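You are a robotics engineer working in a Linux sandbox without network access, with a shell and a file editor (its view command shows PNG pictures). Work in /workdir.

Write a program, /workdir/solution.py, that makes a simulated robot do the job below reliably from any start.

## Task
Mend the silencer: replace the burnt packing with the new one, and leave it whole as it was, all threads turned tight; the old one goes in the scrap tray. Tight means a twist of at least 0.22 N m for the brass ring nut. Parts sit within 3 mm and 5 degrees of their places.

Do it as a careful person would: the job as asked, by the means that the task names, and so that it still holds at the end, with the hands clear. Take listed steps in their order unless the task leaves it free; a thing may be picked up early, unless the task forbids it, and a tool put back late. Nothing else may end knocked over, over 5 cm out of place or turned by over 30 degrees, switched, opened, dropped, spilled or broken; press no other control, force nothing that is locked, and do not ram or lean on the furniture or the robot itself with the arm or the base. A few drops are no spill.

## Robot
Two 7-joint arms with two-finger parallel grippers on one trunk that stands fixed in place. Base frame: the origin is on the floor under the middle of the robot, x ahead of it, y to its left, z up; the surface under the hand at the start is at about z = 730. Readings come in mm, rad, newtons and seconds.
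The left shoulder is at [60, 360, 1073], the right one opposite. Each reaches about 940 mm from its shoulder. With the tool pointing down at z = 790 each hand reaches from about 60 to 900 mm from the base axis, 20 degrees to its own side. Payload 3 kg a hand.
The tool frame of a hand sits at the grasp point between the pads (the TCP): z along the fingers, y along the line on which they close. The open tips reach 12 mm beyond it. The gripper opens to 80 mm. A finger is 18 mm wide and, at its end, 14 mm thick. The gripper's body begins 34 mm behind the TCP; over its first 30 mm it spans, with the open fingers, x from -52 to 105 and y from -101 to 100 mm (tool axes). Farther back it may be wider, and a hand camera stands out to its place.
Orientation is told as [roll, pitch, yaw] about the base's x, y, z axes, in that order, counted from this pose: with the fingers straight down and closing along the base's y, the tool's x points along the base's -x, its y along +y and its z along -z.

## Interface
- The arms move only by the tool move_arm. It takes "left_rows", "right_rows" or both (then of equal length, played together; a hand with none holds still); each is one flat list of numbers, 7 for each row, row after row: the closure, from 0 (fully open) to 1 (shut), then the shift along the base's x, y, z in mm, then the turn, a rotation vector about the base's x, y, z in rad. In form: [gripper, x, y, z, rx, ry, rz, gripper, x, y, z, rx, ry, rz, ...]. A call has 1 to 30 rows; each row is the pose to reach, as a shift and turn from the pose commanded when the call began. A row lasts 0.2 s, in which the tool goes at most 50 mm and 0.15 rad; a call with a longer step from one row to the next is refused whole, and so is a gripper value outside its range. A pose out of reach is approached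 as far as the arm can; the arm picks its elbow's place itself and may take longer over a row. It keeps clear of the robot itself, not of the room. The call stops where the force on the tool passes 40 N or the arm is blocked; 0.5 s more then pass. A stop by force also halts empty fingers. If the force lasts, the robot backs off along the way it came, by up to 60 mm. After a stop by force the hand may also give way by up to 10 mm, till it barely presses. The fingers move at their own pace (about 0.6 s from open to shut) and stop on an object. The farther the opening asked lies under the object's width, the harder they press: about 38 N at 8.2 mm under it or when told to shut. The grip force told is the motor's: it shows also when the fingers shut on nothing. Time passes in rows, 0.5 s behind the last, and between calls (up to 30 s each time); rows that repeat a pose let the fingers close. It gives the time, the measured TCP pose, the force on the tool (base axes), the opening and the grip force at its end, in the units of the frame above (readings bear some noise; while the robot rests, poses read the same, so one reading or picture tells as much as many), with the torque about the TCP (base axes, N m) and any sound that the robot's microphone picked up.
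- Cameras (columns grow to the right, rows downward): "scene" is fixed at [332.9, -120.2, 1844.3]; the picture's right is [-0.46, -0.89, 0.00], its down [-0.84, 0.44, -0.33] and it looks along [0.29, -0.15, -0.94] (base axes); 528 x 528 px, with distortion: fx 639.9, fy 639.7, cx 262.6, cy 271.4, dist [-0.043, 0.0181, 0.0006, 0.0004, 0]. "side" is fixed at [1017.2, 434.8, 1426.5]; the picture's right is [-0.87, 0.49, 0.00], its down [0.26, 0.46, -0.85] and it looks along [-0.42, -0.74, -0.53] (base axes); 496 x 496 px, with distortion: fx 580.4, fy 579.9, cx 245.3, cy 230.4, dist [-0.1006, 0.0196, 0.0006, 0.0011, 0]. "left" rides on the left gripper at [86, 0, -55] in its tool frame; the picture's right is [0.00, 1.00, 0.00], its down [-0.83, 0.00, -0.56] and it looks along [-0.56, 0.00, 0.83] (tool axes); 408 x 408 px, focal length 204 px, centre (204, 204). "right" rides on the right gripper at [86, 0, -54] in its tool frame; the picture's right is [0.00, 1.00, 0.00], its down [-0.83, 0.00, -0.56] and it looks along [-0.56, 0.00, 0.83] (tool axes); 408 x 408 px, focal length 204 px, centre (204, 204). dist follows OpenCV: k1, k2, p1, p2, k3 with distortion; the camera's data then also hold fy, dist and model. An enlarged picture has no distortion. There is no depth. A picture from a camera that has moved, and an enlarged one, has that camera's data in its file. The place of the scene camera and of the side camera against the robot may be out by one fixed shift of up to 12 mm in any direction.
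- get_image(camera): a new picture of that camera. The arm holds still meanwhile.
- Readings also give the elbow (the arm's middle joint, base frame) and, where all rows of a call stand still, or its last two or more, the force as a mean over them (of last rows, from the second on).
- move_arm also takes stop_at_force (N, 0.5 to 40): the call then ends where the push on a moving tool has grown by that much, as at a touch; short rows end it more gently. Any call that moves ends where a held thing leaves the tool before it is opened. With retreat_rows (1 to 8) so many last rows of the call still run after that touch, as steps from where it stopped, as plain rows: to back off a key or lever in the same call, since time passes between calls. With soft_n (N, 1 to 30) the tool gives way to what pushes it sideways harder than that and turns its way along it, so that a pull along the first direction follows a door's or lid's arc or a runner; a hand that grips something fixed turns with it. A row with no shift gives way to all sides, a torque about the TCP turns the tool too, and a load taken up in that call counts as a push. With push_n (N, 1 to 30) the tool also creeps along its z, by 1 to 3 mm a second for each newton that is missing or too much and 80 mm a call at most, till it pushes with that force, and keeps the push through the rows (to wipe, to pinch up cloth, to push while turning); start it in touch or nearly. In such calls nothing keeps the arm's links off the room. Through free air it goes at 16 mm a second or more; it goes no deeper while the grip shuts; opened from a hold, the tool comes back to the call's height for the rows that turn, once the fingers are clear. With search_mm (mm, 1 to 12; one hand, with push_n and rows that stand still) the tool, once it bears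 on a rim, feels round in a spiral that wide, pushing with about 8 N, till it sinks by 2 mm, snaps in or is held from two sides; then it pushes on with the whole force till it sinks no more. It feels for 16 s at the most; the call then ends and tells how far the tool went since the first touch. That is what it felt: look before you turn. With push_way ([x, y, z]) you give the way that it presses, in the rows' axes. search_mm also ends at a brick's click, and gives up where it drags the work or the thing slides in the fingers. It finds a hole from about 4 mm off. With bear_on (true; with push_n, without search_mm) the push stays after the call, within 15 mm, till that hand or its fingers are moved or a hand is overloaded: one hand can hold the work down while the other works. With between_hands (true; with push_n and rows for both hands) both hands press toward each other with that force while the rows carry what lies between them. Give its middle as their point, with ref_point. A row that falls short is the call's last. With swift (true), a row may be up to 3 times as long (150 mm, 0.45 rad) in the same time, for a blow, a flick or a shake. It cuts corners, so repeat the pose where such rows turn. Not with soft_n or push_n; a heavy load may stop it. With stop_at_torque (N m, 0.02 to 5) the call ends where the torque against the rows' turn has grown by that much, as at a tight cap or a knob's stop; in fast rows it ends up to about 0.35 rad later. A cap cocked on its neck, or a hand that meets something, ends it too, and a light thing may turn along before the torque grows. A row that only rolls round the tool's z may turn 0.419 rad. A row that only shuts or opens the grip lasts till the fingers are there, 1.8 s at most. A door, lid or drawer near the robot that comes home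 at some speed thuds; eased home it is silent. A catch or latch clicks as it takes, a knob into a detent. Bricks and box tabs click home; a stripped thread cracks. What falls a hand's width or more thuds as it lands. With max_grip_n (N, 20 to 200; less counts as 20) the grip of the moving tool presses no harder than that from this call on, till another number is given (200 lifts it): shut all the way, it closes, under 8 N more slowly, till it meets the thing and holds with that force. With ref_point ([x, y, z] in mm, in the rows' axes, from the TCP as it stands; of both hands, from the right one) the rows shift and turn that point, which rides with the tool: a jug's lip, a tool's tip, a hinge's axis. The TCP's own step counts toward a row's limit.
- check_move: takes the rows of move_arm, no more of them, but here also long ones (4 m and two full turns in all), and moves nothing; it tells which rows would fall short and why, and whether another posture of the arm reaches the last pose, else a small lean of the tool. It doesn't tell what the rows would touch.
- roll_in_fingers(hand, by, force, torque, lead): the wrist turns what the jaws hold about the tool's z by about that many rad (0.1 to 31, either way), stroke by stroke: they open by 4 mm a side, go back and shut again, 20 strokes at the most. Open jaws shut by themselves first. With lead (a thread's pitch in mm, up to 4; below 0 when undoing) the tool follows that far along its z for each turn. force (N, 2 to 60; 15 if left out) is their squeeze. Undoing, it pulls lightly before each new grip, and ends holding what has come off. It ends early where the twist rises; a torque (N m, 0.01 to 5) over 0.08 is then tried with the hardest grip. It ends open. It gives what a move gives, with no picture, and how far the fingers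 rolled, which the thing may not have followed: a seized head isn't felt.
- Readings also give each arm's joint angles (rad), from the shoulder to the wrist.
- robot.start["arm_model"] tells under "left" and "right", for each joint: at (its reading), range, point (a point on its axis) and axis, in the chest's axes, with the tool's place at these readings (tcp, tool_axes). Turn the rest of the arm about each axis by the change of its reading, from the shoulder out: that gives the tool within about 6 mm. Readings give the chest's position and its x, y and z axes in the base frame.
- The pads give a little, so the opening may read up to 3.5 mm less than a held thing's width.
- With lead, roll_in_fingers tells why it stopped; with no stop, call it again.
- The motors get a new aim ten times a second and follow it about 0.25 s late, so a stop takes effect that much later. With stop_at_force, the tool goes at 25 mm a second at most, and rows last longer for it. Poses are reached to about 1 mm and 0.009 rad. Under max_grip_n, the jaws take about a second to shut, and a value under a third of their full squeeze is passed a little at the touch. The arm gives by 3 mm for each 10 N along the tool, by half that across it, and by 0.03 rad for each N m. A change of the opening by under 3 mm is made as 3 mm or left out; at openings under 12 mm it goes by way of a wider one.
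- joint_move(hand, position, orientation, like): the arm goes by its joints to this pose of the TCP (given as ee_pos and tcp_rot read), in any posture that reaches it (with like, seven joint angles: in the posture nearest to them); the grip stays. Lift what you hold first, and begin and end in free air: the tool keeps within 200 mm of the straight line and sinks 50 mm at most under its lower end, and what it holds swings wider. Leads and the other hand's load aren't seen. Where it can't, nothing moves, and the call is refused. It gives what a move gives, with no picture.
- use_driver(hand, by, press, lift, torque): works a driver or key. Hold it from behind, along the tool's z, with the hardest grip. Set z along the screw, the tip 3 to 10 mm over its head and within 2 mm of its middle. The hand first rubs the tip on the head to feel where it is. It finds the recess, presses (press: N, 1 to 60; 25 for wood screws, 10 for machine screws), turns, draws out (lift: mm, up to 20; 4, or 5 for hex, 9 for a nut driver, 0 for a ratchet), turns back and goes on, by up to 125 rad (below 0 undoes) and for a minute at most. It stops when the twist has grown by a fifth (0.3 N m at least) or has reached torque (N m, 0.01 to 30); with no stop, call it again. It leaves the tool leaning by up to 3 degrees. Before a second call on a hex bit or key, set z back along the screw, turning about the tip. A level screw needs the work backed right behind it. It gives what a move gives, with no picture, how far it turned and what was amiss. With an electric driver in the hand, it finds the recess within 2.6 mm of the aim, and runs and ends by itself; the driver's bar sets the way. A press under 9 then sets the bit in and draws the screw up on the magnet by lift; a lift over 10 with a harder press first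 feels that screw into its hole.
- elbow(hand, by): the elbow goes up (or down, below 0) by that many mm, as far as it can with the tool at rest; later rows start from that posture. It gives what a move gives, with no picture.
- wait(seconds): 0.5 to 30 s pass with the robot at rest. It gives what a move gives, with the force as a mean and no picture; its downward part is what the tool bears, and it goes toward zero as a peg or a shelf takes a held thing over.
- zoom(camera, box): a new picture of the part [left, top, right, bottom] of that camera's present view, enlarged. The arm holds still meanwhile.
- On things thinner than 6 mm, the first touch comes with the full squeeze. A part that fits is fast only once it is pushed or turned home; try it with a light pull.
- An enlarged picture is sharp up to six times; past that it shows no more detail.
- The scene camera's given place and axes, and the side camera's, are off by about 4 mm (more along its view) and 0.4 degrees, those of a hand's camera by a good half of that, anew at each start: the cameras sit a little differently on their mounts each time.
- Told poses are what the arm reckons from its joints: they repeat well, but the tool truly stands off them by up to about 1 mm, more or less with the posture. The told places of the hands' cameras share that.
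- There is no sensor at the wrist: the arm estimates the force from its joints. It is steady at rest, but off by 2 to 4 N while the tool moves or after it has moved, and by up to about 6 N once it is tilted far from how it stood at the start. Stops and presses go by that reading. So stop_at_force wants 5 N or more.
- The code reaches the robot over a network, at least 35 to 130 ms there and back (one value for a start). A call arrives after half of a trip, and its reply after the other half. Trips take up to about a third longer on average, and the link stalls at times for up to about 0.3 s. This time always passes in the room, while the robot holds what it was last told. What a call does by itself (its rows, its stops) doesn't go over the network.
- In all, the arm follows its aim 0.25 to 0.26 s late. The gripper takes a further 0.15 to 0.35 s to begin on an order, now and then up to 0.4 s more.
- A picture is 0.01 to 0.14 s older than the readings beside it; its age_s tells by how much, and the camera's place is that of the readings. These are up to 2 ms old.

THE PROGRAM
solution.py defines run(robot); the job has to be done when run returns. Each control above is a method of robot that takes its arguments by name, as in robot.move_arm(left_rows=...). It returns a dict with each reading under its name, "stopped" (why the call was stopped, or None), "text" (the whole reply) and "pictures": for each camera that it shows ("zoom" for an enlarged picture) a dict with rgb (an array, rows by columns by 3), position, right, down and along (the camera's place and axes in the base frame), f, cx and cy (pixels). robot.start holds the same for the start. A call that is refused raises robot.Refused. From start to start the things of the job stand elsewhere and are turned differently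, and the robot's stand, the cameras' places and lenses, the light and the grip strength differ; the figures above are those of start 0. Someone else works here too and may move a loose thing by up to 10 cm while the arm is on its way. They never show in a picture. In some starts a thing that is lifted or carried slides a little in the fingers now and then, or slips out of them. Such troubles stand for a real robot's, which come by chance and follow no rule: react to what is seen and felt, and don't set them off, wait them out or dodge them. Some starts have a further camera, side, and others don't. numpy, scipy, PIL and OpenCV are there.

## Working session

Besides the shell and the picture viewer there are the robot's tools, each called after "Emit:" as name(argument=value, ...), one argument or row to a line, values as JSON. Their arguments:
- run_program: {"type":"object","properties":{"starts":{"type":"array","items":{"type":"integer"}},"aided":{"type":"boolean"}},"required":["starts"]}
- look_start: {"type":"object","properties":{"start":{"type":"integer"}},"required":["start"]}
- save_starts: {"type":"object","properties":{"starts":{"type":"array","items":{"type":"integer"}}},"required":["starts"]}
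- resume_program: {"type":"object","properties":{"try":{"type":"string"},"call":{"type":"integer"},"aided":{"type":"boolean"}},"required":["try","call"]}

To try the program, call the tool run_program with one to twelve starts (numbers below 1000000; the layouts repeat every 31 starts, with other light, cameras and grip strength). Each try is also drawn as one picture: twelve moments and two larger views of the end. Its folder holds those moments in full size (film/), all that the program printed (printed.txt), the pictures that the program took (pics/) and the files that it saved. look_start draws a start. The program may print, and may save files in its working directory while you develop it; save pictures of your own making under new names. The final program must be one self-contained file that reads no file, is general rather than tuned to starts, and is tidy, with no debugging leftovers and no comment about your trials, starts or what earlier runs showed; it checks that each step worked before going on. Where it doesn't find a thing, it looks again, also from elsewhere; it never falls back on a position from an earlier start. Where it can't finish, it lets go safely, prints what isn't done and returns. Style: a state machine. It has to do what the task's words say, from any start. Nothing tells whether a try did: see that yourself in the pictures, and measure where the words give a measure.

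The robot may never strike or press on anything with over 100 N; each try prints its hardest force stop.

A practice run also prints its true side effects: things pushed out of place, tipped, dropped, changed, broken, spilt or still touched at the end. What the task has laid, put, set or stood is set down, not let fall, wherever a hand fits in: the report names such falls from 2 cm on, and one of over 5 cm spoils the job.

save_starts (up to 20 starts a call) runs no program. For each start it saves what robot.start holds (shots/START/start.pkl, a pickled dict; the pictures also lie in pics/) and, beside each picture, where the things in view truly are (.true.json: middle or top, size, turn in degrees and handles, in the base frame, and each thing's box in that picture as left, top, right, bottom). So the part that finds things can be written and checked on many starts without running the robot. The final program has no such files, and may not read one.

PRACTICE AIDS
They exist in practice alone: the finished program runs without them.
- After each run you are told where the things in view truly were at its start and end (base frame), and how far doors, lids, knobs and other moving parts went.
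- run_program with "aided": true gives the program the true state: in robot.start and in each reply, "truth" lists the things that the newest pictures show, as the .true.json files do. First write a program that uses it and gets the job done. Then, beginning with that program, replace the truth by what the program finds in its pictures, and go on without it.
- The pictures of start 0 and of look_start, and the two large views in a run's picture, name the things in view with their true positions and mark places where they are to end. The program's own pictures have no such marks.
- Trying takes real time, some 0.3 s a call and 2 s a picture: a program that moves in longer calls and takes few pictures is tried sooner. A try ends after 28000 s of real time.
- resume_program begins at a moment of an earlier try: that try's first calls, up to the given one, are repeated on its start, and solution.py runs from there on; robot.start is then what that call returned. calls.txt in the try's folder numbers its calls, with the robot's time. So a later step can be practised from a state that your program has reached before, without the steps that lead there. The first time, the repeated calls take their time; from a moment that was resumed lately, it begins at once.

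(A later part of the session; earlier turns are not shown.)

```bash
cd /workdir; cat dev/src/10_geometry.py dev/src/20_view.py
```

```text
"""Repack the silencer: nut, cap, sleeve and burnt packing off; new packing, sleeve, cap, nut on.

Lengths are in mm and angles in rad, in the base frame unless said otherwise. The file goes from
the shapes of the things over seeing, the map of the bench, the arm and the choice of grips to
the state machine that does the job.
"""
import collections
import contextlib
import itertools
import math
from dataclasses import dataclass, field

import cv2
import numpy as np
from scipy import ndimage
from scipy.spatial.transform import Rotation, Slerp

UP = np.array([0.0, 0.0, 1.0])


def unit(v):
    v = np.asarray(v, float)
    return v / np.maximum(np.linalg.norm(v, axis=-1, keepdims=True), 1e-9)


def turn(rotvec):
    return Rotation.from_rotvec(rotvec).as_matrix()


def rotvec_of(matrix):
    return Rotation.from_matrix(matrix).as_rotvec()


def rotvec_between(a, b):
    """The least turn that takes direction a to direction b."""
    axis = np.cross(a, b)
    size = np.linalg.norm(axis, axis=-1, keepdims=True)
    return np.where(size > 1e-9, unit(axis), (1, 0, 0)) * np.arctan2(size, np.sum(a * b, -1, keepdims=True))


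def turn_between(a, b):
    return turn(rotvec_between(a, b))


def heading(angle):
    """The level direction(s) at these angles from the base's x."""
    return np.stack([np.cos(angle), np.sin(angle), np.zeros_like(angle)], -1)


def at_height(p, z):
    return np.array([p[0], p[1], z], float)


def flat_distance(a, b):
    return np.linalg.norm(np.asarray(a)[..., :2] - np.asarray(b)[..., :2], axis=-1)


# ---------------------------------------------------------------------------------------------
# The things. All parts are round, so a pose is a centre and an axis.
# ---------------------------------------------------------------------------------------------

SIDE, TOP, BOTTOM = (1.0, 0.0), (0.0, 1.0), (0.0, -1.0)
CONE, UNDER_BAND, BEVEL = (0.27, 0.96), (0.96, -0.27), (0.707, -0.707)


@dataclass(frozen=True)
class Shape:
    """A body of revolution; heights count from its centre, along its axis.

    wall: from where to where it has its full radius.
    rings: its edges as (radius, height, faces); a ring shows where one of its faces, each given
    by its normal (outward, upward), looks toward the camera.
    """
    name: str
    tint: str
    radius: float
    length: float
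    bore: float
    wall: tuple
    rings: tuple
    ends_alike: bool = True


def pipe(name, tint, radius, length, bore, chamfer, funnel):
    """A pipe whose ends are alike; chamfer and funnel are its outer and inner bevels."""
    h = length / 2
    rings = []
    for sign, end in ((1, TOP), (-1, BOTTOM)):
        bevel = (0.707, 0.707 * sign)
        rings += [(radius, sign * (h - chamfer), (SIDE, bevel if chamfer else end)),
                  (bore + funnel, sign * h, (end,))]
        if chamfer:
            rings.append((radius - chamfer, sign * h, (end, bevel)))
        if funnel:
            rings.append((bore, sign * (h - funnel), ((-0.707, 0.707 * sign),)))
    return Shape(name, tint, radius, length, bore, (chamfer - h, h - chamfer), tuple(rings))


NUT = pipe("ring nut", "yellow", 17.9, 14.0, 10.2, 1.0, 0.0)
SLEEVE = pipe("sleeve", "steel", 28.5, 130.0, 26.5, 0.0, 0.8)
NEW = pipe("new packing", "white", 25.1, 112.0, 11.5, 1.1, 1.5)
OLD = pipe("burnt packing", "black", 25.1, 112.0, 11.5, 1.1, 1.5)
CAP = Shape("end cap", "blue", 28.5, 22.0, 11.0, (-3.0, 6.0),
            ((28.5, 6.0, (SIDE, CONE)), (28.5, -3.0, (SIDE, UNDER_BAND)), (11.0, 11.0, (TOP,)),
             (26.0, -9.0, (UNDER_BAND, BEVEL)), (24.5, -11.0, (BEVEL, BOTTOM)), (12.2, -11.0, (BOTTOM,))),
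            ends_alike=False)
ONE_WAY = (CAP, NUT)  # these fit only the right way up

BENCH_LEVEL = 730.0  # roughly; the silencer's measured height gives it exactly

# The silencer's core tube stands on a plate. Heights count from the bench.
SEAT = {OLD: 101.0, NEW: 101.0, SLEEVE: 102.0, CAP: 170.0, NUT: 188.0}
MENDED = [NEW, SLEEVE, CAP, NUT]
TUBE_RADIUS, TUBE_TOP = 11.0, 196.0
PLATE_RADIUS, PLATE_FACE, PLATE_TOP = 66.0, 10.0, 16.0
COLLAR_RADIUS, COLLAR_TOP = 29.0, 45.0
PITCH, THREAD_LENGTH = 1.5, 6.0
TRAY_LENGTH, TRAY_WIDTH, TRAY_RIM, TRAY_FLOOR = 160.0, 110.0, 35.0, 4.0


@dataclass
class Pose:
    centre: np.ndarray
    axis: np.ndarray = field(default_factory=UP.copy)

    @property
    def lean(self):
        """The angle between the axis and the vertical, whichever end is up."""
        return math.acos(min(1.0, abs(self.axis[2])))

    def moved(self, rotation, shift):
        return Pose(rotation @ self.centre + shift, rotation @ self.axis)

    def differs(self, other, shift, angle):
        return bool(np.linalg.norm(self.centre - other.centre) > shift or self.axis @ other.axis < math.cos(angle))


def half_height(shape, axes):
    """How far a shape with its axis along axes (..., 3) reaches above or below its centre."""
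    rise = np.minimum(np.abs(axes[..., 2]), 1.0)
    return shape.length / 2 * rise + shape.radius * np.sqrt(1 - rise ** 2)


def spine(shape, pose):
    """Points on a shape's axis that come within its radius of all of it, seen from above."""
    span = pose.axis * max(shape.length / 2 - shape.radius / 2, 0)
    return np.linspace(pose.centre - span, pose.centre + span, 5)


def facing(centres, axes, eye):
    """The eye's distance from and height along each axis, and two directions across the axis,
    the first toward the eye."""
    offset = eye - centres
    up = np.sum(offset * axes, -1)
    across = offset - up[:, None] * axes + 1e-6
    toward = unit(across)
    return np.linalg.norm(across, axis=-1), up, toward, np.cross(axes, toward)


def outline(shape, centres, axes, eye, spacing):
    """The edges of a shape in N poses as seen from eye: points, tangents and which face the eye."""
    far, up, e1, e2 = facing(centres, axes, eye)
    points, tangents, shown = [], [], []
    for radius, height, faces in shape.rings:
        count = max(8, int(2 * math.pi * radius / spacing))
        angle = (np.arange(count) + 0.5) * 2 * math.pi / count
        cos, sin = np.cos(angle)[None, :, None], np.sin(angle)[None, :, None]
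        out = cos * e1[:, None] + sin * e2[:, None]
        points.append(centres[:, None] + radius * out + height * axes[:, None])
        tangents.append(cos * e2[:, None] - sin * e1[:, None])
        toward = far[:, None] * cos[..., 0] - radius, (up - height)[:, None]
        shown.append(np.any([a * toward[0] + b * toward[1] > 0.04 * np.hypot(*toward)
                             for a, b in faces], axis=0))
    low, high = shape.wall
    count = max(1, int((high - low) / spacing))
    heights = low + (np.arange(count) + 0.5) * (high - low) / count
    cos = np.minimum(shape.radius / far, 1.0)[:, None]
    for sign in (1, -1):
        foot = centres + shape.radius * (cos * e1 + sign * np.sqrt(1 - cos ** 2) * e2)
        points.append(foot[:, None] + heights[None, :, None] * axes[:, None])
        tangents.append(np.repeat(axes[:, None], count, 1))
        shown.append(np.repeat(cos < 0.98, count, 1))
    return np.concatenate(points, 1), np.concatenate(tangents, 1), np.concatenate(shown, 1)


def skin(shape, centres, axes, eye):
    """Points (N, M, 3) that the eye sees in the shape's own colour: on its wall and near end."""
    _, up, e1, e2 = facing(centres, axes, eye)
    spots = [(0.85 * shape.radius, angle, np.full(len(up), height))
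             for angle in (-0.8, 0.0, 0.8) for height in np.linspace(*shape.wall, 6)[1:-1]]
    if shape.radius - shape.bore > 5:
        spots += [((shape.radius + shape.bore) / 2, angle, np.sign(up) * 0.45 * shape.length)
                  for angle in np.arange(8) * math.pi / 4]
    return np.stack([centres + radius * (math.cos(angle) * e1 + math.sin(angle) * e2)
                     + height[:, None] * axes for radius, angle, height in spots], 1)


def behind_box(points, eye, low, high):
    """Whether a box hides the points from the eye."""
    ray = points - eye
    ray = np.where(np.abs(ray) < 1e-9, 1e-9, ray)
    a, b = (np.asarray(low) - eye) / ray, (np.asarray(high) - eye) / ray
    enter, leave = np.minimum(a, b).max(-1), np.maximum(a, b).min(-1)
    return (enter < leave) & (enter < 1) & (leave > 0)


def behind_post(points, eye, post):
    """Whether an upright cylinder (x, y, radius, foot, top) hides the points from the eye."""
    x, y, radius, foot, top = post
    ray, start = points - eye, eye[:2] - (x, y)
    a = np.maximum(np.sum(ray[..., :2] ** 2, -1), 1e-9)
    b = ray[..., :2] @ start
    root = np.sqrt(np.maximum(b * b - a * (start @ start - radius ** 2), 0))
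    rise = np.where(np.abs(ray[..., 2]) < 1e-9, 1e-9, ray[..., 2])
    c, d = (foot - eye[2]) / rise, (top - eye[2]) / rise
    enter = np.maximum((-b - root) / a, np.minimum(c, d))
    leave = np.minimum((-b + root) / a, np.maximum(c, d))
    return (enter < leave) & (enter < 0.999) & (leave > 0)


# ---------------------------------------------------------------------------------------------
# Seeing
# ---------------------------------------------------------------------------------------------

# Tones are (brightness, red over green, blue over green) on a log scale. A tint is the range of
# tones that a thing has, counted from the tone of the bench in the same camera.
TINTS = {
    "bench": ((-1.2, -0.08, -0.08), (1.0, 0.058, 0.058)),
    "blue": ((-1.5, -1.0, 0.28), (1.5, 0.03, 1.5)),
    "yellow": ((-1.2, 0.10, -2.0), (1.5, 0.46, -0.22)),
    "red": ((-1.5, 0.42, -0.10), (1.5, 2.0, 0.30)),
    "white": ((-0.1, 0.085, -0.08), (2.0, 0.24, 0.12)),
    "black": ((-2.5, 0.13, -0.10), (-0.3, 0.36, 0.20)),
    "steel": ((-0.7, -0.02, 0.03), (0.7, 0.30, 0.17)),
}
TINT_SOFTNESS = np.array([0.3, 0.04, 0.04])
USUAL_BENCH_TONE = np.array([4.45, -0.14, -0.16])


class View:
    """A picture with its camera. hand: (TCP, tool axes, opening) if the camera rides on one."""

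    def __init__(self, picture, hand=None, mount=np.zeros(6), bench_tone=USUAL_BENCH_TONE):
        rgb = np.asarray(picture["rgb"], np.float32)
        self.size = np.array(rgb.shape[1::-1])
        self.focal = np.array([picture["f"], picture.get("fy", picture["f"])], float)
        self.middle = np.array([picture["cx"], picture["cy"]], float) - 0.5
        self.dist = picture.get("dist")
        self.hand = hand
        axes = np.array([picture[k] for k in ("right", "down", "along")], float).T
        self.told = np.array(picture["position"], float), Rotation.from_matrix(axes).as_matrix()
        self.set_mount(mount)
        red, green, blue = np.moveaxis(np.log(rgb + 14), -1, 0)
        self.tones = np.dstack([(red + green + blue) / 3, 0.9 * (red - green), 0.9 * (blue - green)])
        self.smooth = cv2.GaussianBlur(self.tones, (0, 0), 1.2)
        self.bench_tone = bench_tone

    def find_bench_tone(self):
        """The tone of the green that lies before the robot; None if too little of it shows."""
        x, y = np.mgrid[450:950:8, -650:650:8].reshape(2, -1)
        points = np.column_stack([x, y, np.full(len(x), BENCH_LEVEL)])
        pixels = self.project(points)
        tones = sample(self.smooth, pixels)[self.shows(points, pixels)]
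        tones = tones[(np.abs(tones[:, 1] - tones[:, 2]) < 0.3) & (tones[:, 1] + tones[:, 2] < -0.15)]
        if len(tones) < 200:
            return None
        green = tones[:, 1] + tones[:, 2]
        return np.median(tones[green < np.percentile(green, 20) + 0.07], 0)

    def set_mount(self, mount):
        """Correct the told camera by a shift and a turn, in tool axes for a hand camera."""
        tool = np.eye(3) if self.hand is None else self.hand[1]
        self.eye = self.told[0] + tool @ mount[:3]
        self.axes = turn(tool @ mount[3:]) @ self.told[1]

    def project(self, points):
        local = (points - self.eye) @ self.axes
        xy = local[..., :2] / np.maximum(local[..., 2:], 1.0)
        if self.dist is not None:
            k1, k2, p1, p2 = self.dist[:4]
            x, y = np.clip(xy[..., 0], -1, 1), np.clip(xy[..., 1], -1, 1)
            r2 = x * x + y * y
            gain = 1 + k1 * r2 + k2 * r2 * r2
            xy = np.stack([x * gain + 2 * p1 * x * y + p2 * (r2 + 2 * x * x),
                           y * gain + 2 * p2 * x * y + p1 * (r2 + 2 * y * y)], -1)
        return xy * self.focal + self.middle

    def scale_at(self, point):
        """Pixels per mm."""
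        return self.focal[0] / max((point - self.eye) @ self.axes[:, 2], 20.0)

    def shows(self, points, pixels, posts=()):
        """Whether points are in the picture and hidden neither by the hand nor by the posts."""
        shown = np.all((pixels > 2) & (pixels < self.size - 3), -1)
        shown &= (points - self.eye) @ self.axes[:, 2] > 15
        if self.hand is not None:
            tcp, tool, opening = self.hand
            local, eye = (points - tcp) @ tool, (self.eye - tcp) @ tool
            local[..., 1] = np.abs(local[..., 1])
            half = opening / 2
            for low, high in (((-10, half - 1.5, -12), (10, half + 16, 13)),
                              ((-12, half + 2, -40), (12, half + 30, -6)),
                              ((-60, -110, -120), (22, 110, -33))):
                shown &= ~behind_box(local, eye, low, high)
        for post in posts:
            shown &= ~behind_post(points, self.eye, post)
        return shown

    def edges(self, shape, centres, axes, spacing, posts=()):
        """Outline points, their pixels, the edges' normals in the picture, and which show."""
        points, tangents, shown = outline(shape, centres, axes, self.eye, spacing)
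        pixels = self.project(points)
        along = unit(self.project(points + 0.2 * tangents) - pixels)
        normals = np.stack([-along[..., 1], along[..., 0]], -1)
        return points, pixels, normals, shown & self.shows(points, pixels, posts)

    def tint(self, name, points, posts=(), hidden=0.0):
        """How well the picture has this tint (0 to 1) where it shows the points."""
        pixels = self.project(points)
        low, high = TINTS[name]
        tones = sample(self.smooth, pixels) - self.bench_tone
        inside = np.clip(np.minimum(tones - low, high - tones) / TINT_SOFTNESS + 0.5, 0, 1).min(-1)
        return np.where(self.shows(points, pixels, posts), inside, hidden)

    def tint_share(self, shape, centres, axes, posts=()):
        """For N poses, the share of what shows of the shape that has its tint."""
        tint = self.tint(shape.tint, skin(shape, centres, axes, self.eye), posts, np.nan)
        return np.nansum(tint, 1) / np.maximum(np.sum(~np.isnan(tint), 1), 0.4 * tint.shape[1])

    def edge_share(self, shape, centres, axes, posts=()):
        """For N poses, roughly the share of the outline that lies on edges."""
        _, pixels, normals, shown = self.edges(shape, centres, axes, shape.radius / 2.5, posts)
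        across = sample(self.smooth, pixels + normals) - sample(self.smooth, pixels - normals)
        along = normals[..., ::-1] * (1, -1)
        along = sample(self.smooth, pixels + along) - sample(self.smooth, pixels - along)
        across, along = (np.linalg.norm(d * (1, 2, 2), axis=-1) for d in (across, along))
        strength = np.maximum(across - along, 0) / (across + 0.06)
        return np.sum(strength * shown, 1) / np.maximum(shown.sum(1), 0.3 * shown.shape[1])


def sample(image, pixels):
    """The image's values at pixel positions (..., 2)."""
    flat = pixels.reshape(-1, 2).astype(np.float32)
    flat = np.vstack([flat, np.zeros((-len(flat) % 1024, 2), np.float32)]).reshape(-1, 1024, 2)
    values = cv2.remap(image, flat, None, cv2.INTER_LINEAR, borderMode=cv2.BORDER_REPLICATE)
    count = pixels.size // 2
    return values.reshape(-1, *image.shape[2:])[:count].reshape(pixels.shape[:-1] + image.shape[2:])


STRIP = 48


def edge_strips(view, shape, pose, reach, posts):
    """Edge strength on a strip across each outline point, and how a change of the pose
    (shift, turn) or of the camera's mount (shift, turn) moves the point along its strip."""
    scale = view.scale_at(pose.centre)
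    points, pixels, normals, shown = (
        a[0] for a in view.edges(shape, pose.centre[None], pose.axis[None], 2.0, posts))
    points, pixels, normals = points[shown], pixels[shown], normals[shown]
    if not len(points):
        return np.zeros((0, 2 * STRIP + 1)), np.zeros((0, 12)), 1.0
    step = max(0.5, reach * scale / STRIP)
    across = np.arange(-STRIP, STRIP + 1)[None, :, None, None] * step
    along = np.linspace(-1, 1, 7)[None, None, :, None] * max(2.0, 0.9 * scale)
    tangents = normals[:, ::-1] * (1, -1)
    grid = pixels[:, None, None] + across * normals[:, None, None] + along * tangents[:, None, None]
    blur = max(1.0, 1.1 / step)
    slope = ndimage.gaussian_filter1d(sample(view.tones, grid).mean(2), blur, axis=1, order=1)
    strength = np.linalg.norm(slope, axis=-1) * blur
    strength /= strength + 2.5 * np.median(strength) + 0.004
    gradient = np.stack([np.sum((view.project(points + 0.1 * e) - pixels) * normals, -1)
                         for e in np.eye(3)], -1) * 10 / step
    tool = np.eye(3) if view.hand is None else view.hand[1]
    motion = np.hstack([gradient, np.cross(points - pose.centre, gradient),
                        -gradient @ tool, -np.cross(points - view.eye, gradient) @ tool])
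    return strength, motion, step


def read_strips(strength, offsets):
    """Strip values at offsets (K, M) from the strips' middles."""
    where = np.clip(offsets + STRIP, 0, 2 * STRIP - 1e-3)
    index = where.astype(int)
    rows = np.arange(len(strength))
    return strength[rows, index] + (where - index) * (strength[rows, index + 1] - strength[rows, index])


def spread(shift, tilt=0.0, axes=np.eye(3), mount=(0,) * 6):
    """The doubt about a pose, as rows of (shift, turn, mount shift, mount turn)."""
    rows = np.zeros((12, 12))
    rows[:3, :3] = (axes * shift).T
    rows[3:6, 3:6] = (axes * tilt).T
    rows[6:, 6:] = np.diag(mount)
    return rows[np.abs(rows).sum(1) > 0]


@dataclass
class Fit:
    pose: Pose
    support: float
    count: int
    mount: np.ndarray


def fit(sights, pose, doubt, mount=None):
    """Lay outlines on the edges of the pictures.

    sights: (view, shape, the shape's height over pose.centre, posts that may hide it).
    Fit.support is the share of the outline that lies on an edge.
    """
    random = np.random.default_rng(0)
    mount = np.zeros(6) if mount is None else mount.copy()
    total = np.zeros(len(doubt))
    lever = max(shape.length / 2 + abs(height) for _, shape, height, _ in sights)
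    wide = 2.5 * max(np.linalg.norm(doubt * np.repeat([1, lever, 1, 150], 3), axis=1))
    support, count = 0.0, 0
    for reach, width in ((wide + 2, 1.0), (wide / 3 + 1.5, 0.25), (1.5, 0.0), (1.5, 0.0)):
        strips = []
        for view, shape, height, posts in sights:
            part = Pose(pose.centre + height * pose.axis, pose.axis)
            strength, motion, _ = edge_strips(view, shape, part, reach, posts)
            motion[:, 3:6] += np.cross(height * pose.axis, motion[:, :3])
            strips.append((strength, motion))
        strength = np.vstack([s for s, _ in strips])
        motion = np.vstack([m for _, m in strips]) @ doubt.T
        count = len(strength)
        if count < 12:
            return Fit(pose, 0.0, count, mount)
        if width:
            best = search_strips(strength, motion, total, width, random)
        else:
            best, support = settle_strips(strength, motion, total)
        total += best
        change = best @ doubt
        pose = Pose(pose.centre + change[:3], turn(change[3:6]) @ pose.axis)
        if doubt[:, 6:].any():
            mount += change[6:]
            for view, *_ in sights:
                view.set_mount(mount)
    return Fit(pose, support, count, mount)


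def search_strips(strength, motion, total, width, random):
    """The change, in units of the doubt, that puts most of the outline on edges."""
    strength = strength - ndimage.gaussian_filter1d(strength, 8, axis=1)
    trials = random.normal(size=(1500, len(total))) * width
    trials[0] = 0
    for blur in (3.0, 2.2, 1.5, 1.0, 0.7, 0.5):
        smooth = ndimage.gaussian_filter1d(strength, blur, axis=1)
        scores = read_strips(smooth, trials @ motion.T).mean(1) - 0.001 * np.sum((trials + total) ** 2, 1)
        elite = trials[np.argsort(-scores)[:30]]
        stiffness = motion.T @ motion / len(motion) / blur ** 2 + np.eye(len(total)) / (0.4 * width) ** 2
        noise = random.normal(size=(690, len(total))) @ np.linalg.cholesky(np.linalg.inv(stiffness)).T
        trials = np.vstack([elite, np.tile(elite, (23, 1)) + noise])
    return elite[0]


def settle_strips(strength, motion, total):
    """Least squares on each strip's nearest edge; also gives the share of points that have one."""
    left, middle, right = strength[:, :-2], strength[:, 1:-1], strength[:, 2:]
    peak = (middle > left) & (middle >= right) & (middle > 0.42)
    places = np.arange(1 - STRIP, STRIP) + (right - left) / np.maximum(2 * (2 * middle - left - right), 1e-6)
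    rows = np.arange(len(strength))
    change = np.zeros(len(total))
    for width in (3.5, 2.5, 2.0, 2.0):
        misses = places - (motion @ change)[:, None]
        weights = peak * middle ** 2 * np.exp(-0.5 * np.minimum(misses / width, 8) ** 2)
        nearest = weights.argmax(1)
        weighted = motion * weights[rows, nearest, None] / 8
        change = np.linalg.solve(weighted.T @ motion + np.eye(len(total)),
                                 weighted.T @ places[rows, nearest] - total)
    return change, float(np.mean(peak[rows, nearest] & (np.abs(misses[rows, nearest]) < 3)))


def likely_poses(view, shape, centres, axes, posts=(), turned=2.0):
    """The best few of many poses, by tint and edges. Two of them are at the same place only if
    their axes are turned against each other by more than this angle."""
    tint = np.concatenate([view.tint_share(shape, centres[i:i + 20000], axes[i:i + 20000], posts)
                           for i in range(0, len(centres), 20000)] or [[]])
    keep = np.argsort(-tint)[:min(12000, np.sum(tint > 0.3))]
    if not len(keep):
        return []
    centres, axes = centres[keep], axes[keep]
    scores = tint[keep] * view.edge_share(shape, centres, axes, posts)
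    found = []
    while len(found) < 6 and scores.max() > 0.1:
        best = scores.argmax()
        found.append(Pose(centres[best], axes[best]))
        scores[(flat_distance(centres, centres[best]) < 0.6 * shape.radius)
               & (np.abs(axes @ axes[best]) > math.cos(turned))] = 0
    return found
```

```bash
cd /workdir; cat dev/src/30_bench.py
```

```text
# ---------------------------------------------------------------------------------------------
# The bench: where it is bare, what stands on it, and how high the hand has to stay above it
# ---------------------------------------------------------------------------------------------

# Where a part may go.
TUBE, TRAY, BENCH = "tube", "tray", "bench"
LYING, OVERTURNED = "on its side on the bench", "upside down on the tube"
CELL = 3.0
CORNER = np.array([150.0, -900.0])
CELLS = np.stack(np.meshgrid(np.arange(CORNER[0], 1200, CELL), np.arange(CORNER[1], 900, CELL),
                             indexing="ij"), -1)
LOW_CLUTTER, TALL_CLUTTER, CLUTTER_SLOPE = 60.0, 300.0, 4.0


def lookup(grid, points):
    """A grid's values under points (..., 2 or 3)."""
    index = ((points[..., :2] - CORNER) / CELL + 0.5).astype(np.int32)
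    return grid[np.clip(index[..., 0], 0, grid.shape[0] - 1), np.clip(index[..., 1], 0, grid.shape[1] - 1)]


def distance_to(mask):
    return ndimage.distance_transform_edt(~mask) * CELL


def near_segment(a, b, radius):
    """The cells within radius of the line from a to b."""
    x, y = CELLS[:, :1, 0] - a[0], CELLS[:1, :, 1] - a[1]
    dx, dy = b[0] - a[0], b[1] - a[1]
    share = np.clip((x * dx + y * dy) / max(dx * dx + dy * dy, 1e-9), 0, 1)
    return (x - share * dx) ** 2 + (y - share * dy) ** 2 < radius ** 2


@dataclass
class Tray:
    centre: np.ndarray
    along: np.ndarray

    def depth_of(self, points):
        """How far inside the rim points lie."""
        offset = points[..., :2] - self.centre[:2]
        return np.minimum(TRAY_LENGTH / 2 - np.abs(offset @ self.along[:2]),
                          TRAY_WIDTH / 2 - np.abs(offset @ np.cross(UP, self.along)[:2]))


class Bench:
    def __init__(self):
        self.level = BENCH_LEVEL
        self.foot = None  # where the tube's axis meets the bench
        self.tray = None
        self.stack = [OLD, SLEEVE, CAP, NUT]  # what is on the tube, from the bottom up
        self.poses = {}
        self.snags = []  # the (TCP, tool axes) at which a part couldn't be taken or set down
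        self.green = np.zeros(CELLS.shape[:2], bool)  # seen as bare bench
        self.known = self.green.copy()  # bare, or under the silencer, the tray or a part
        self.inland = np.zeros(CELLS.shape[:2])  # the distance from the bench's edge or a big thing
        self.from_plate = self.from_beyond = None  # the distances from these
        self.clutter = np.full(CELLS.shape[:2], TALL_CLUTTER, np.float32)

    def set_foot(self, foot):
        self.foot, self.level = foot, foot[2]
        self.poses.update({part: self.seat(part) for part in self.stack})

    def seat(self, part):
        return Pose(self.foot + SEAT[part] * UP)

    def on_tube(self, pose):
        """Whether a part at this pose is on the tube, or has caught on its end."""
        return bool(flat_distance(pose.centre, self.foot) < (60 if pose.centre[2] > self.level + 120 else 15))

    def seated(self, part):
        """Whether a part of the stack is where it belongs; the nut may be anywhere on its thread."""
        pose = self.poses[part]
        above = pose.centre[2] - self.level - SEAT[part]
        return (above < 2.2 + THREAD_LENGTH * (part is NUT) and flat_distance(pose.centre, self.foot) < 6
                and pose.lean < 0.07 and (part not in ONE_WAY or pose.axis[2] > 0))

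    def note(self, part, pose):
        """Enter where a part is; None if that isn't known."""
        self.poses.pop(part, None)
        if part in self.stack:
            self.stack.remove(part)
        if pose is not None:
            self.poses[part] = pose
            if self.on_tube(pose):
                self.stack.append(part)
                self.stack.sort(key=lambda p: self.poses[p].centre[2] + p.length / 2)

    def over_tray(self, part):
        return part in self.poses and bool(self.tray.depth_of(self.poses[part].centre) > 0)

    def in_tray(self, part):
        """Whether a part stands or lies on the tray's floor."""
        if not self.over_tray(part):
            return False
        pose = self.poses[part]
        return bool(self.tray.depth_of(spine(part, pose)).min() > part.radius / 2
                    and not 0.12 < pose.lean < math.pi / 2 - 0.12
                    and pose.centre[2] - half_height(part, pose.axis) < self.level + TRAY_FLOOR + 8)

    def posts(self, but):
        """The upright things that may hide a part from a camera."""
        posts = [(*self.foot[:2], TUBE_RADIUS - 0.5, self.level, self.level + TUBE_TOP),
                 (*self.foot[:2], 24.0, self.level, self.level + COLLAR_TOP)]
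        for part, pose in self.poses.items():
            nested = but is not None and SLEEVE in (part, but) and {part, but} & {OLD, NEW} and part in self.stack
            if part is not but and pose.lean < 0.3 and not nested:
                low, high = pose.centre[2] + np.array(part.wall)
                posts.append((*pose.centre[:2], part.radius - 0.5, low, high))
        return posts

    def places(self, step, around=None, within=math.inf):
        """A grid of points on the bench's plane."""
        x, y = np.mgrid[300:1150:step, -850:850:step].reshape(2, -1)
        points = np.column_stack([x, y, np.full(len(x), self.level)])
        return points if around is None else points[flat_distance(points, around) < within]

    def likely_feet(self, view):
        """Where a view seems to show the silencer: nut over cap over sleeve over a red plate."""
        feet = self.places(3)
        feet = feet[view.tint("yellow", feet + (14, 0, TUBE_TOP)) > 0.3]
        axes = np.tile(UP, (len(feet), 1))
        ring = heading(np.arange(16) * math.pi / 8)

        def share(tint, radius, height):
            return view.tint(tint, feet[:, None] + radius * ring + height * UP).mean(1)

        wall = skin(SLEEVE, feet + SEAT[SLEEVE] * UP, axes, view.eye)
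        scores = (share("yellow", 14, TUBE_TOP) * share("blue", 24, SEAT[CAP] + 6)
                  * share("red", 40, 8) * (share("bench", 80, 0) + 0.05)
                  * (1 - view.tint("red", wall).mean(1)) * (1 - view.tint("blue", wall).mean(1)))
        found = []
        while len(found) < 3 and len(feet) and scores.max() > 0.01:
            found.append(feet[scores.argmax()])
            scores[flat_distance(feet, found[-1]) < 40] = 0
        return found

    def likely_poses(self, view, part, around=None, leaning=False):
        """Where a view seems to show a part that is on the tube or stands or lies on the bench,
        or else one that leans on something or has caught on the tube's end; anywhere, or only
        around a place."""
        places = self.places(4 if part is NUT else 5, around, math.inf if around is None else 45)
        free = (lookup(self.inland, places) > 0) & (flat_distance(places, self.foot) > part.radius + 15)
        for other, pose in self.poses.items():
            if other is not part and other not in self.stack and other.radius > part.bore:
                free &= flat_distance(places, pose.centre) > other.radius
        places = places[free]
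        places[:, 2] += (PLATE_FACE * (lookup(self.from_plate, places) == 0)
                         + TRAY_FLOOR * (self.tray.depth_of(places) > 0))
        ring = heading(np.arange(24) * math.pi / 12)
        if leaning:
            axes = np.vstack([math.cos(lean) * UP + math.sin(lean) * ring for lean in np.arange(1, 6) * 0.26])
        else:
            axes = np.vstack([UP, ring[:12]])
        if not part.ends_alike:
            axes = np.vstack([axes, -axes])
        posts = self.posts(part)
        rim = 0.7 * part.radius * heading(np.arange(3) * 2.1)

        def tinted(points):
            return points[view.tint(part.tint, points[:, None] + rim, posts).max(1) > 0.3]

        heights = np.arange(SEAT[part], TUBE_TOP + part.length / 2 + 3, 2)
        threaded = self.foot + np.outer(heights, UP)
        caught = np.zeros((0, 3))
        if leaning and flat_distance(around, self.foot) < 60:
            near = self.places(5, self.foot, 10 + max(part.radius / 2, part.length / 4))
            caught = tinted(np.vstack([near + height * UP for height in heights[:-21:-2]]))
        centres = [np.vstack([tinted(places + half_height(part, axis) * UP), caught,
                              threaded[:len(threaded) * int(abs(axis[2]) > 0.8)]]) for axis in axes]
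        axes = np.repeat(axes, [len(c) for c in centres], 0)
        return likely_poses(view, part, np.vstack(centres), axes, posts, 2.0 if around is None else 0.4)

    def find_tray(self, view, posts=()):
        """Look for a yellow rectangle of the tray's size; whether there was one."""
        points = np.dstack([CELLS, np.full(CELLS.shape[:2], self.level + 0.8 * TRAY_RIM)])
        evidence = (2 * view.tint("yellow", points, posts, hidden=0.5) - 1).astype(np.float32)
        offsets = np.moveaxis(np.mgrid[-38:39, -38:39], 0, -1) * CELL
        best, tray = 0.0, None
        for along in heading(np.radians(np.arange(0, 180, 3))):
            depth = Tray(np.zeros(3), along).depth_of(offsets)
            inside, around = depth > 0, (depth < 0) & (depth > -12)
            kernel = (inside / inside.sum() - around / around.sum()).astype(np.float32)
            match = cv2.filter2D(evidence, -1, kernel)
            if match.max() > best:
                best = match.max()
                tray = Tray(at_height(CELLS.reshape(-1, 2)[match.argmax()], self.level), along)
        if best > 1.0:
            self.tray = tray
        return best > 1.0

    def chart(self, views):
        """Note where the views show bare bench, and bound the height of everything else."""
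        points = np.dstack([CELLS, np.full(CELLS.shape[:2], self.level)])
        for view in views:
            steep = view.eye[2] - self.level > 0.6 * flat_distance(points, view.eye)
            self.green |= ndimage.binary_opening(steep & (view.tint("bench", points) > 0.5), iterations=2)
        from_tube = flat_distance(CELLS, self.foot)
        self.from_plate = distance_to((from_tube < PLATE_RADIUS) & ~self.green | (from_tube < 40))
        known = self.known | self.green | (from_tube < PLATE_RADIUS + 8)
        if self.tray is not None:
            known |= self.tray.depth_of(CELLS) > -10
        for part, pose in self.poses.items():
            known |= near_segment(*spine(part, pose)[[0, -1]], part.radius + 8)
        labels, _ = ndimage.label(distance_to(distance_to(known) > 7) > 7)
        known = labels == lookup(labels, self.foot)
        self.known |= known

        # Between the robot and the bench's front edge there is only air.
        bearing = np.round(np.degrees(np.arctan2(CELLS[..., 1], CELLS[..., 0]))).astype(int) + 90
        reach = np.linalg.norm(CELLS, axis=-1)
        edge = np.full(181, np.inf)
        np.minimum.at(edge, bearing[known], reach[known])
        depth = distance_to(known | (reach < np.where(np.isinf(edge), 0, edge)[bearing] + CELL))
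        wide = distance_to(depth > 45) < 60
        self.from_beyond = distance_to(wide & (depth > 0))
        self.inland = distance_to(wide | ~ndimage.binary_fill_holes(distance_to(distance_to(known) > 45) > 45))
        self.clutter = np.minimum(CLUTTER_SLOPE * depth, np.where(wide, TALL_CLUTTER, LOW_CLUTTER))
        self.clutter = self.clutter.astype(np.float32)

    def heights(self, margin, but=None, tube_margin=None):
        """The top of what stands within margin of each cell, leaving one part out. tube_margin
        holds for what is narrower than that part and on the tube, where the fingers pass close."""
        size = 2 * round(margin / CELL) + 1
        grid = cv2.dilate(self.clutter, cv2.getStructuringElement(cv2.MORPH_ELLIPSE, (size, size)))
        if self.tray is not None:
            depth = self.tray.depth_of(CELLS)
            grid[(depth > -margin) & (grid < TRAY_FLOOR)] = TRAY_FLOOR
            grid[(np.abs(depth - 2) < margin + 4) & (grid < TRAY_RIM)] = TRAY_RIM
        grid[(self.from_plate <= margin) & (grid < PLATE_TOP)] = PLATE_TOP
        tube_margin = margin if tube_margin is None else tube_margin
        blocks = [(self.foot, self.foot, COLLAR_RADIUS + tube_margin, COLLAR_TOP),
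                  (self.foot, self.foot, TUBE_RADIUS + tube_margin, TUBE_TOP)]
        for part, pose in self.poses.items():
            if part is but:
                continue
            room = margin
            if part in self.stack and but is not None:
                room = tube_margin if part.radius < but.radius else max(margin, 5)
            blocks.append((*spine(part, pose)[[0, -1]], part.radius + room,
                           pose.centre[2] + half_height(part, pose.axis) - self.level))
        for a, b, radius, top in blocks:
            grid[near_segment(a, b, radius) & (grid < top)] = top
        return grid + self.level

    def parking_places(self, part, radius, shoulder):
        """(place, cost) of the best few bare places of this radius for a part: near the silencer,
        in easy reach and with nothing below the way there, but away from the bench's edges and
        from whatever the hand could knock."""
        heights = self.heights(0, part) - self.level
        places = self.places(12, self.foot, 400)
        rooms = distance_to(heights > 1)
        room, from_tall = lookup(rooms, places), lookup(distance_to(heights > 70), places)
        inland, reach = lookup(self.inland, places), flat_distance(places, shoulder)
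        ways = np.linspace(self.foot, places, 20)
        crossed = (lookup(rooms, ways) < part.radius + 10) & (lookup(self.from_plate, ways) > part.radius + 10)
        costs = (0.1 * flat_distance(places, self.foot) + 0.3 * np.maximum(130 - inland, 0)
                 + 0.5 * np.maximum(125 - from_tall, 0) + 0.6 * np.maximum(radius + 55 - room, 0)
                 + 0.3 * np.maximum(reach - 740, 0) + 0.3 * np.maximum(480 - reach, 0)
                 + 4 * np.sum(crossed, 0))
        costs[(inland < 55) | (room < radius + 12)] = np.inf
        found = []
        while len(found) < 4 and np.isfinite(costs.min()):
            found.append((places[costs.argmin()], costs.min()))
            costs[flat_distance(places, found[-1][0]) < 45] = np.inf
        return found

    def tray_places(self, part):
        """(place, cost) of the free places on the tray's floor."""
        room = distance_to(self.heights(0, part) > self.level + TRAY_FLOOR + 1)
        places = [(self.tray.centre + shift * self.tray.along + TRAY_FLOOR * UP, abs(shift))
                  for shift in (0, -28, 28)]
        return [(place, cost) for place, cost in places if lookup(room, place) > part.radius + 5]

    def ways_out(self, part):
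        """Level shifts, the best first, that meet nothing and leave a part with more room."""
        pose = self.poses[part]
        bottom = pose.centre[2] - half_height(part, pose.axis)
        rooms = np.minimum(distance_to(self.heights(0, part) > bottom + 9), self.inland)
        shifts = heading(np.arange(24) * math.pi / 12)[:, None] * np.arange(0, 95, 5.0)[:, None]
        room = lookup(rooms, shifts[:, :, None] + spine(part, pose)).min(-1)
        free = np.minimum.accumulate(room, 1) > min(room[0, 0], part.radius) - CELL
        gains = np.where(free, np.minimum(room, 140) - room[0, 0] - 0.1 * np.linalg.norm(shifts, axis=-1), 0)
        return [shifts[way, gains[way].argmax()] for way in np.argsort(-gains.max(1)) if gains[way].max() > 4]

    def goal_poses(self, part, goal, shoulder):
        """(pose, cost) pairs for a part at a goal."""
        if goal == OVERTURNED:
            return [(Pose(self.seat(part).centre + 3.5 * (part is CAP) * UP, -UP), 0.0)]
        if goal == TUBE:
            places = [(Pose(self.seat(part).centre + THREAD_LENGTH * (part is NUT) * UP), 0.0)]
        elif goal == LYING:
            places = [(Pose(place + part.radius * UP, unit(np.cross(UP, place - shoulder))), cost)
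                      for place, cost in self.parking_places(part, max(part.radius, part.length / 2), shoulder)]
        else:
            places = self.tray_places(part) if goal == TRAY else self.parking_places(part, part.radius, shoulder)
            places = [(Pose(place + part.length / 2 * UP), cost) for place, cost in places]
        if part in ONE_WAY and goal == TUBE:
            return places
        extra = 500 if part in ONE_WAY and goal == BENCH else 0
        return places + [(Pose(pose.centre, -pose.axis), cost + extra) for pose, cost in places]
```

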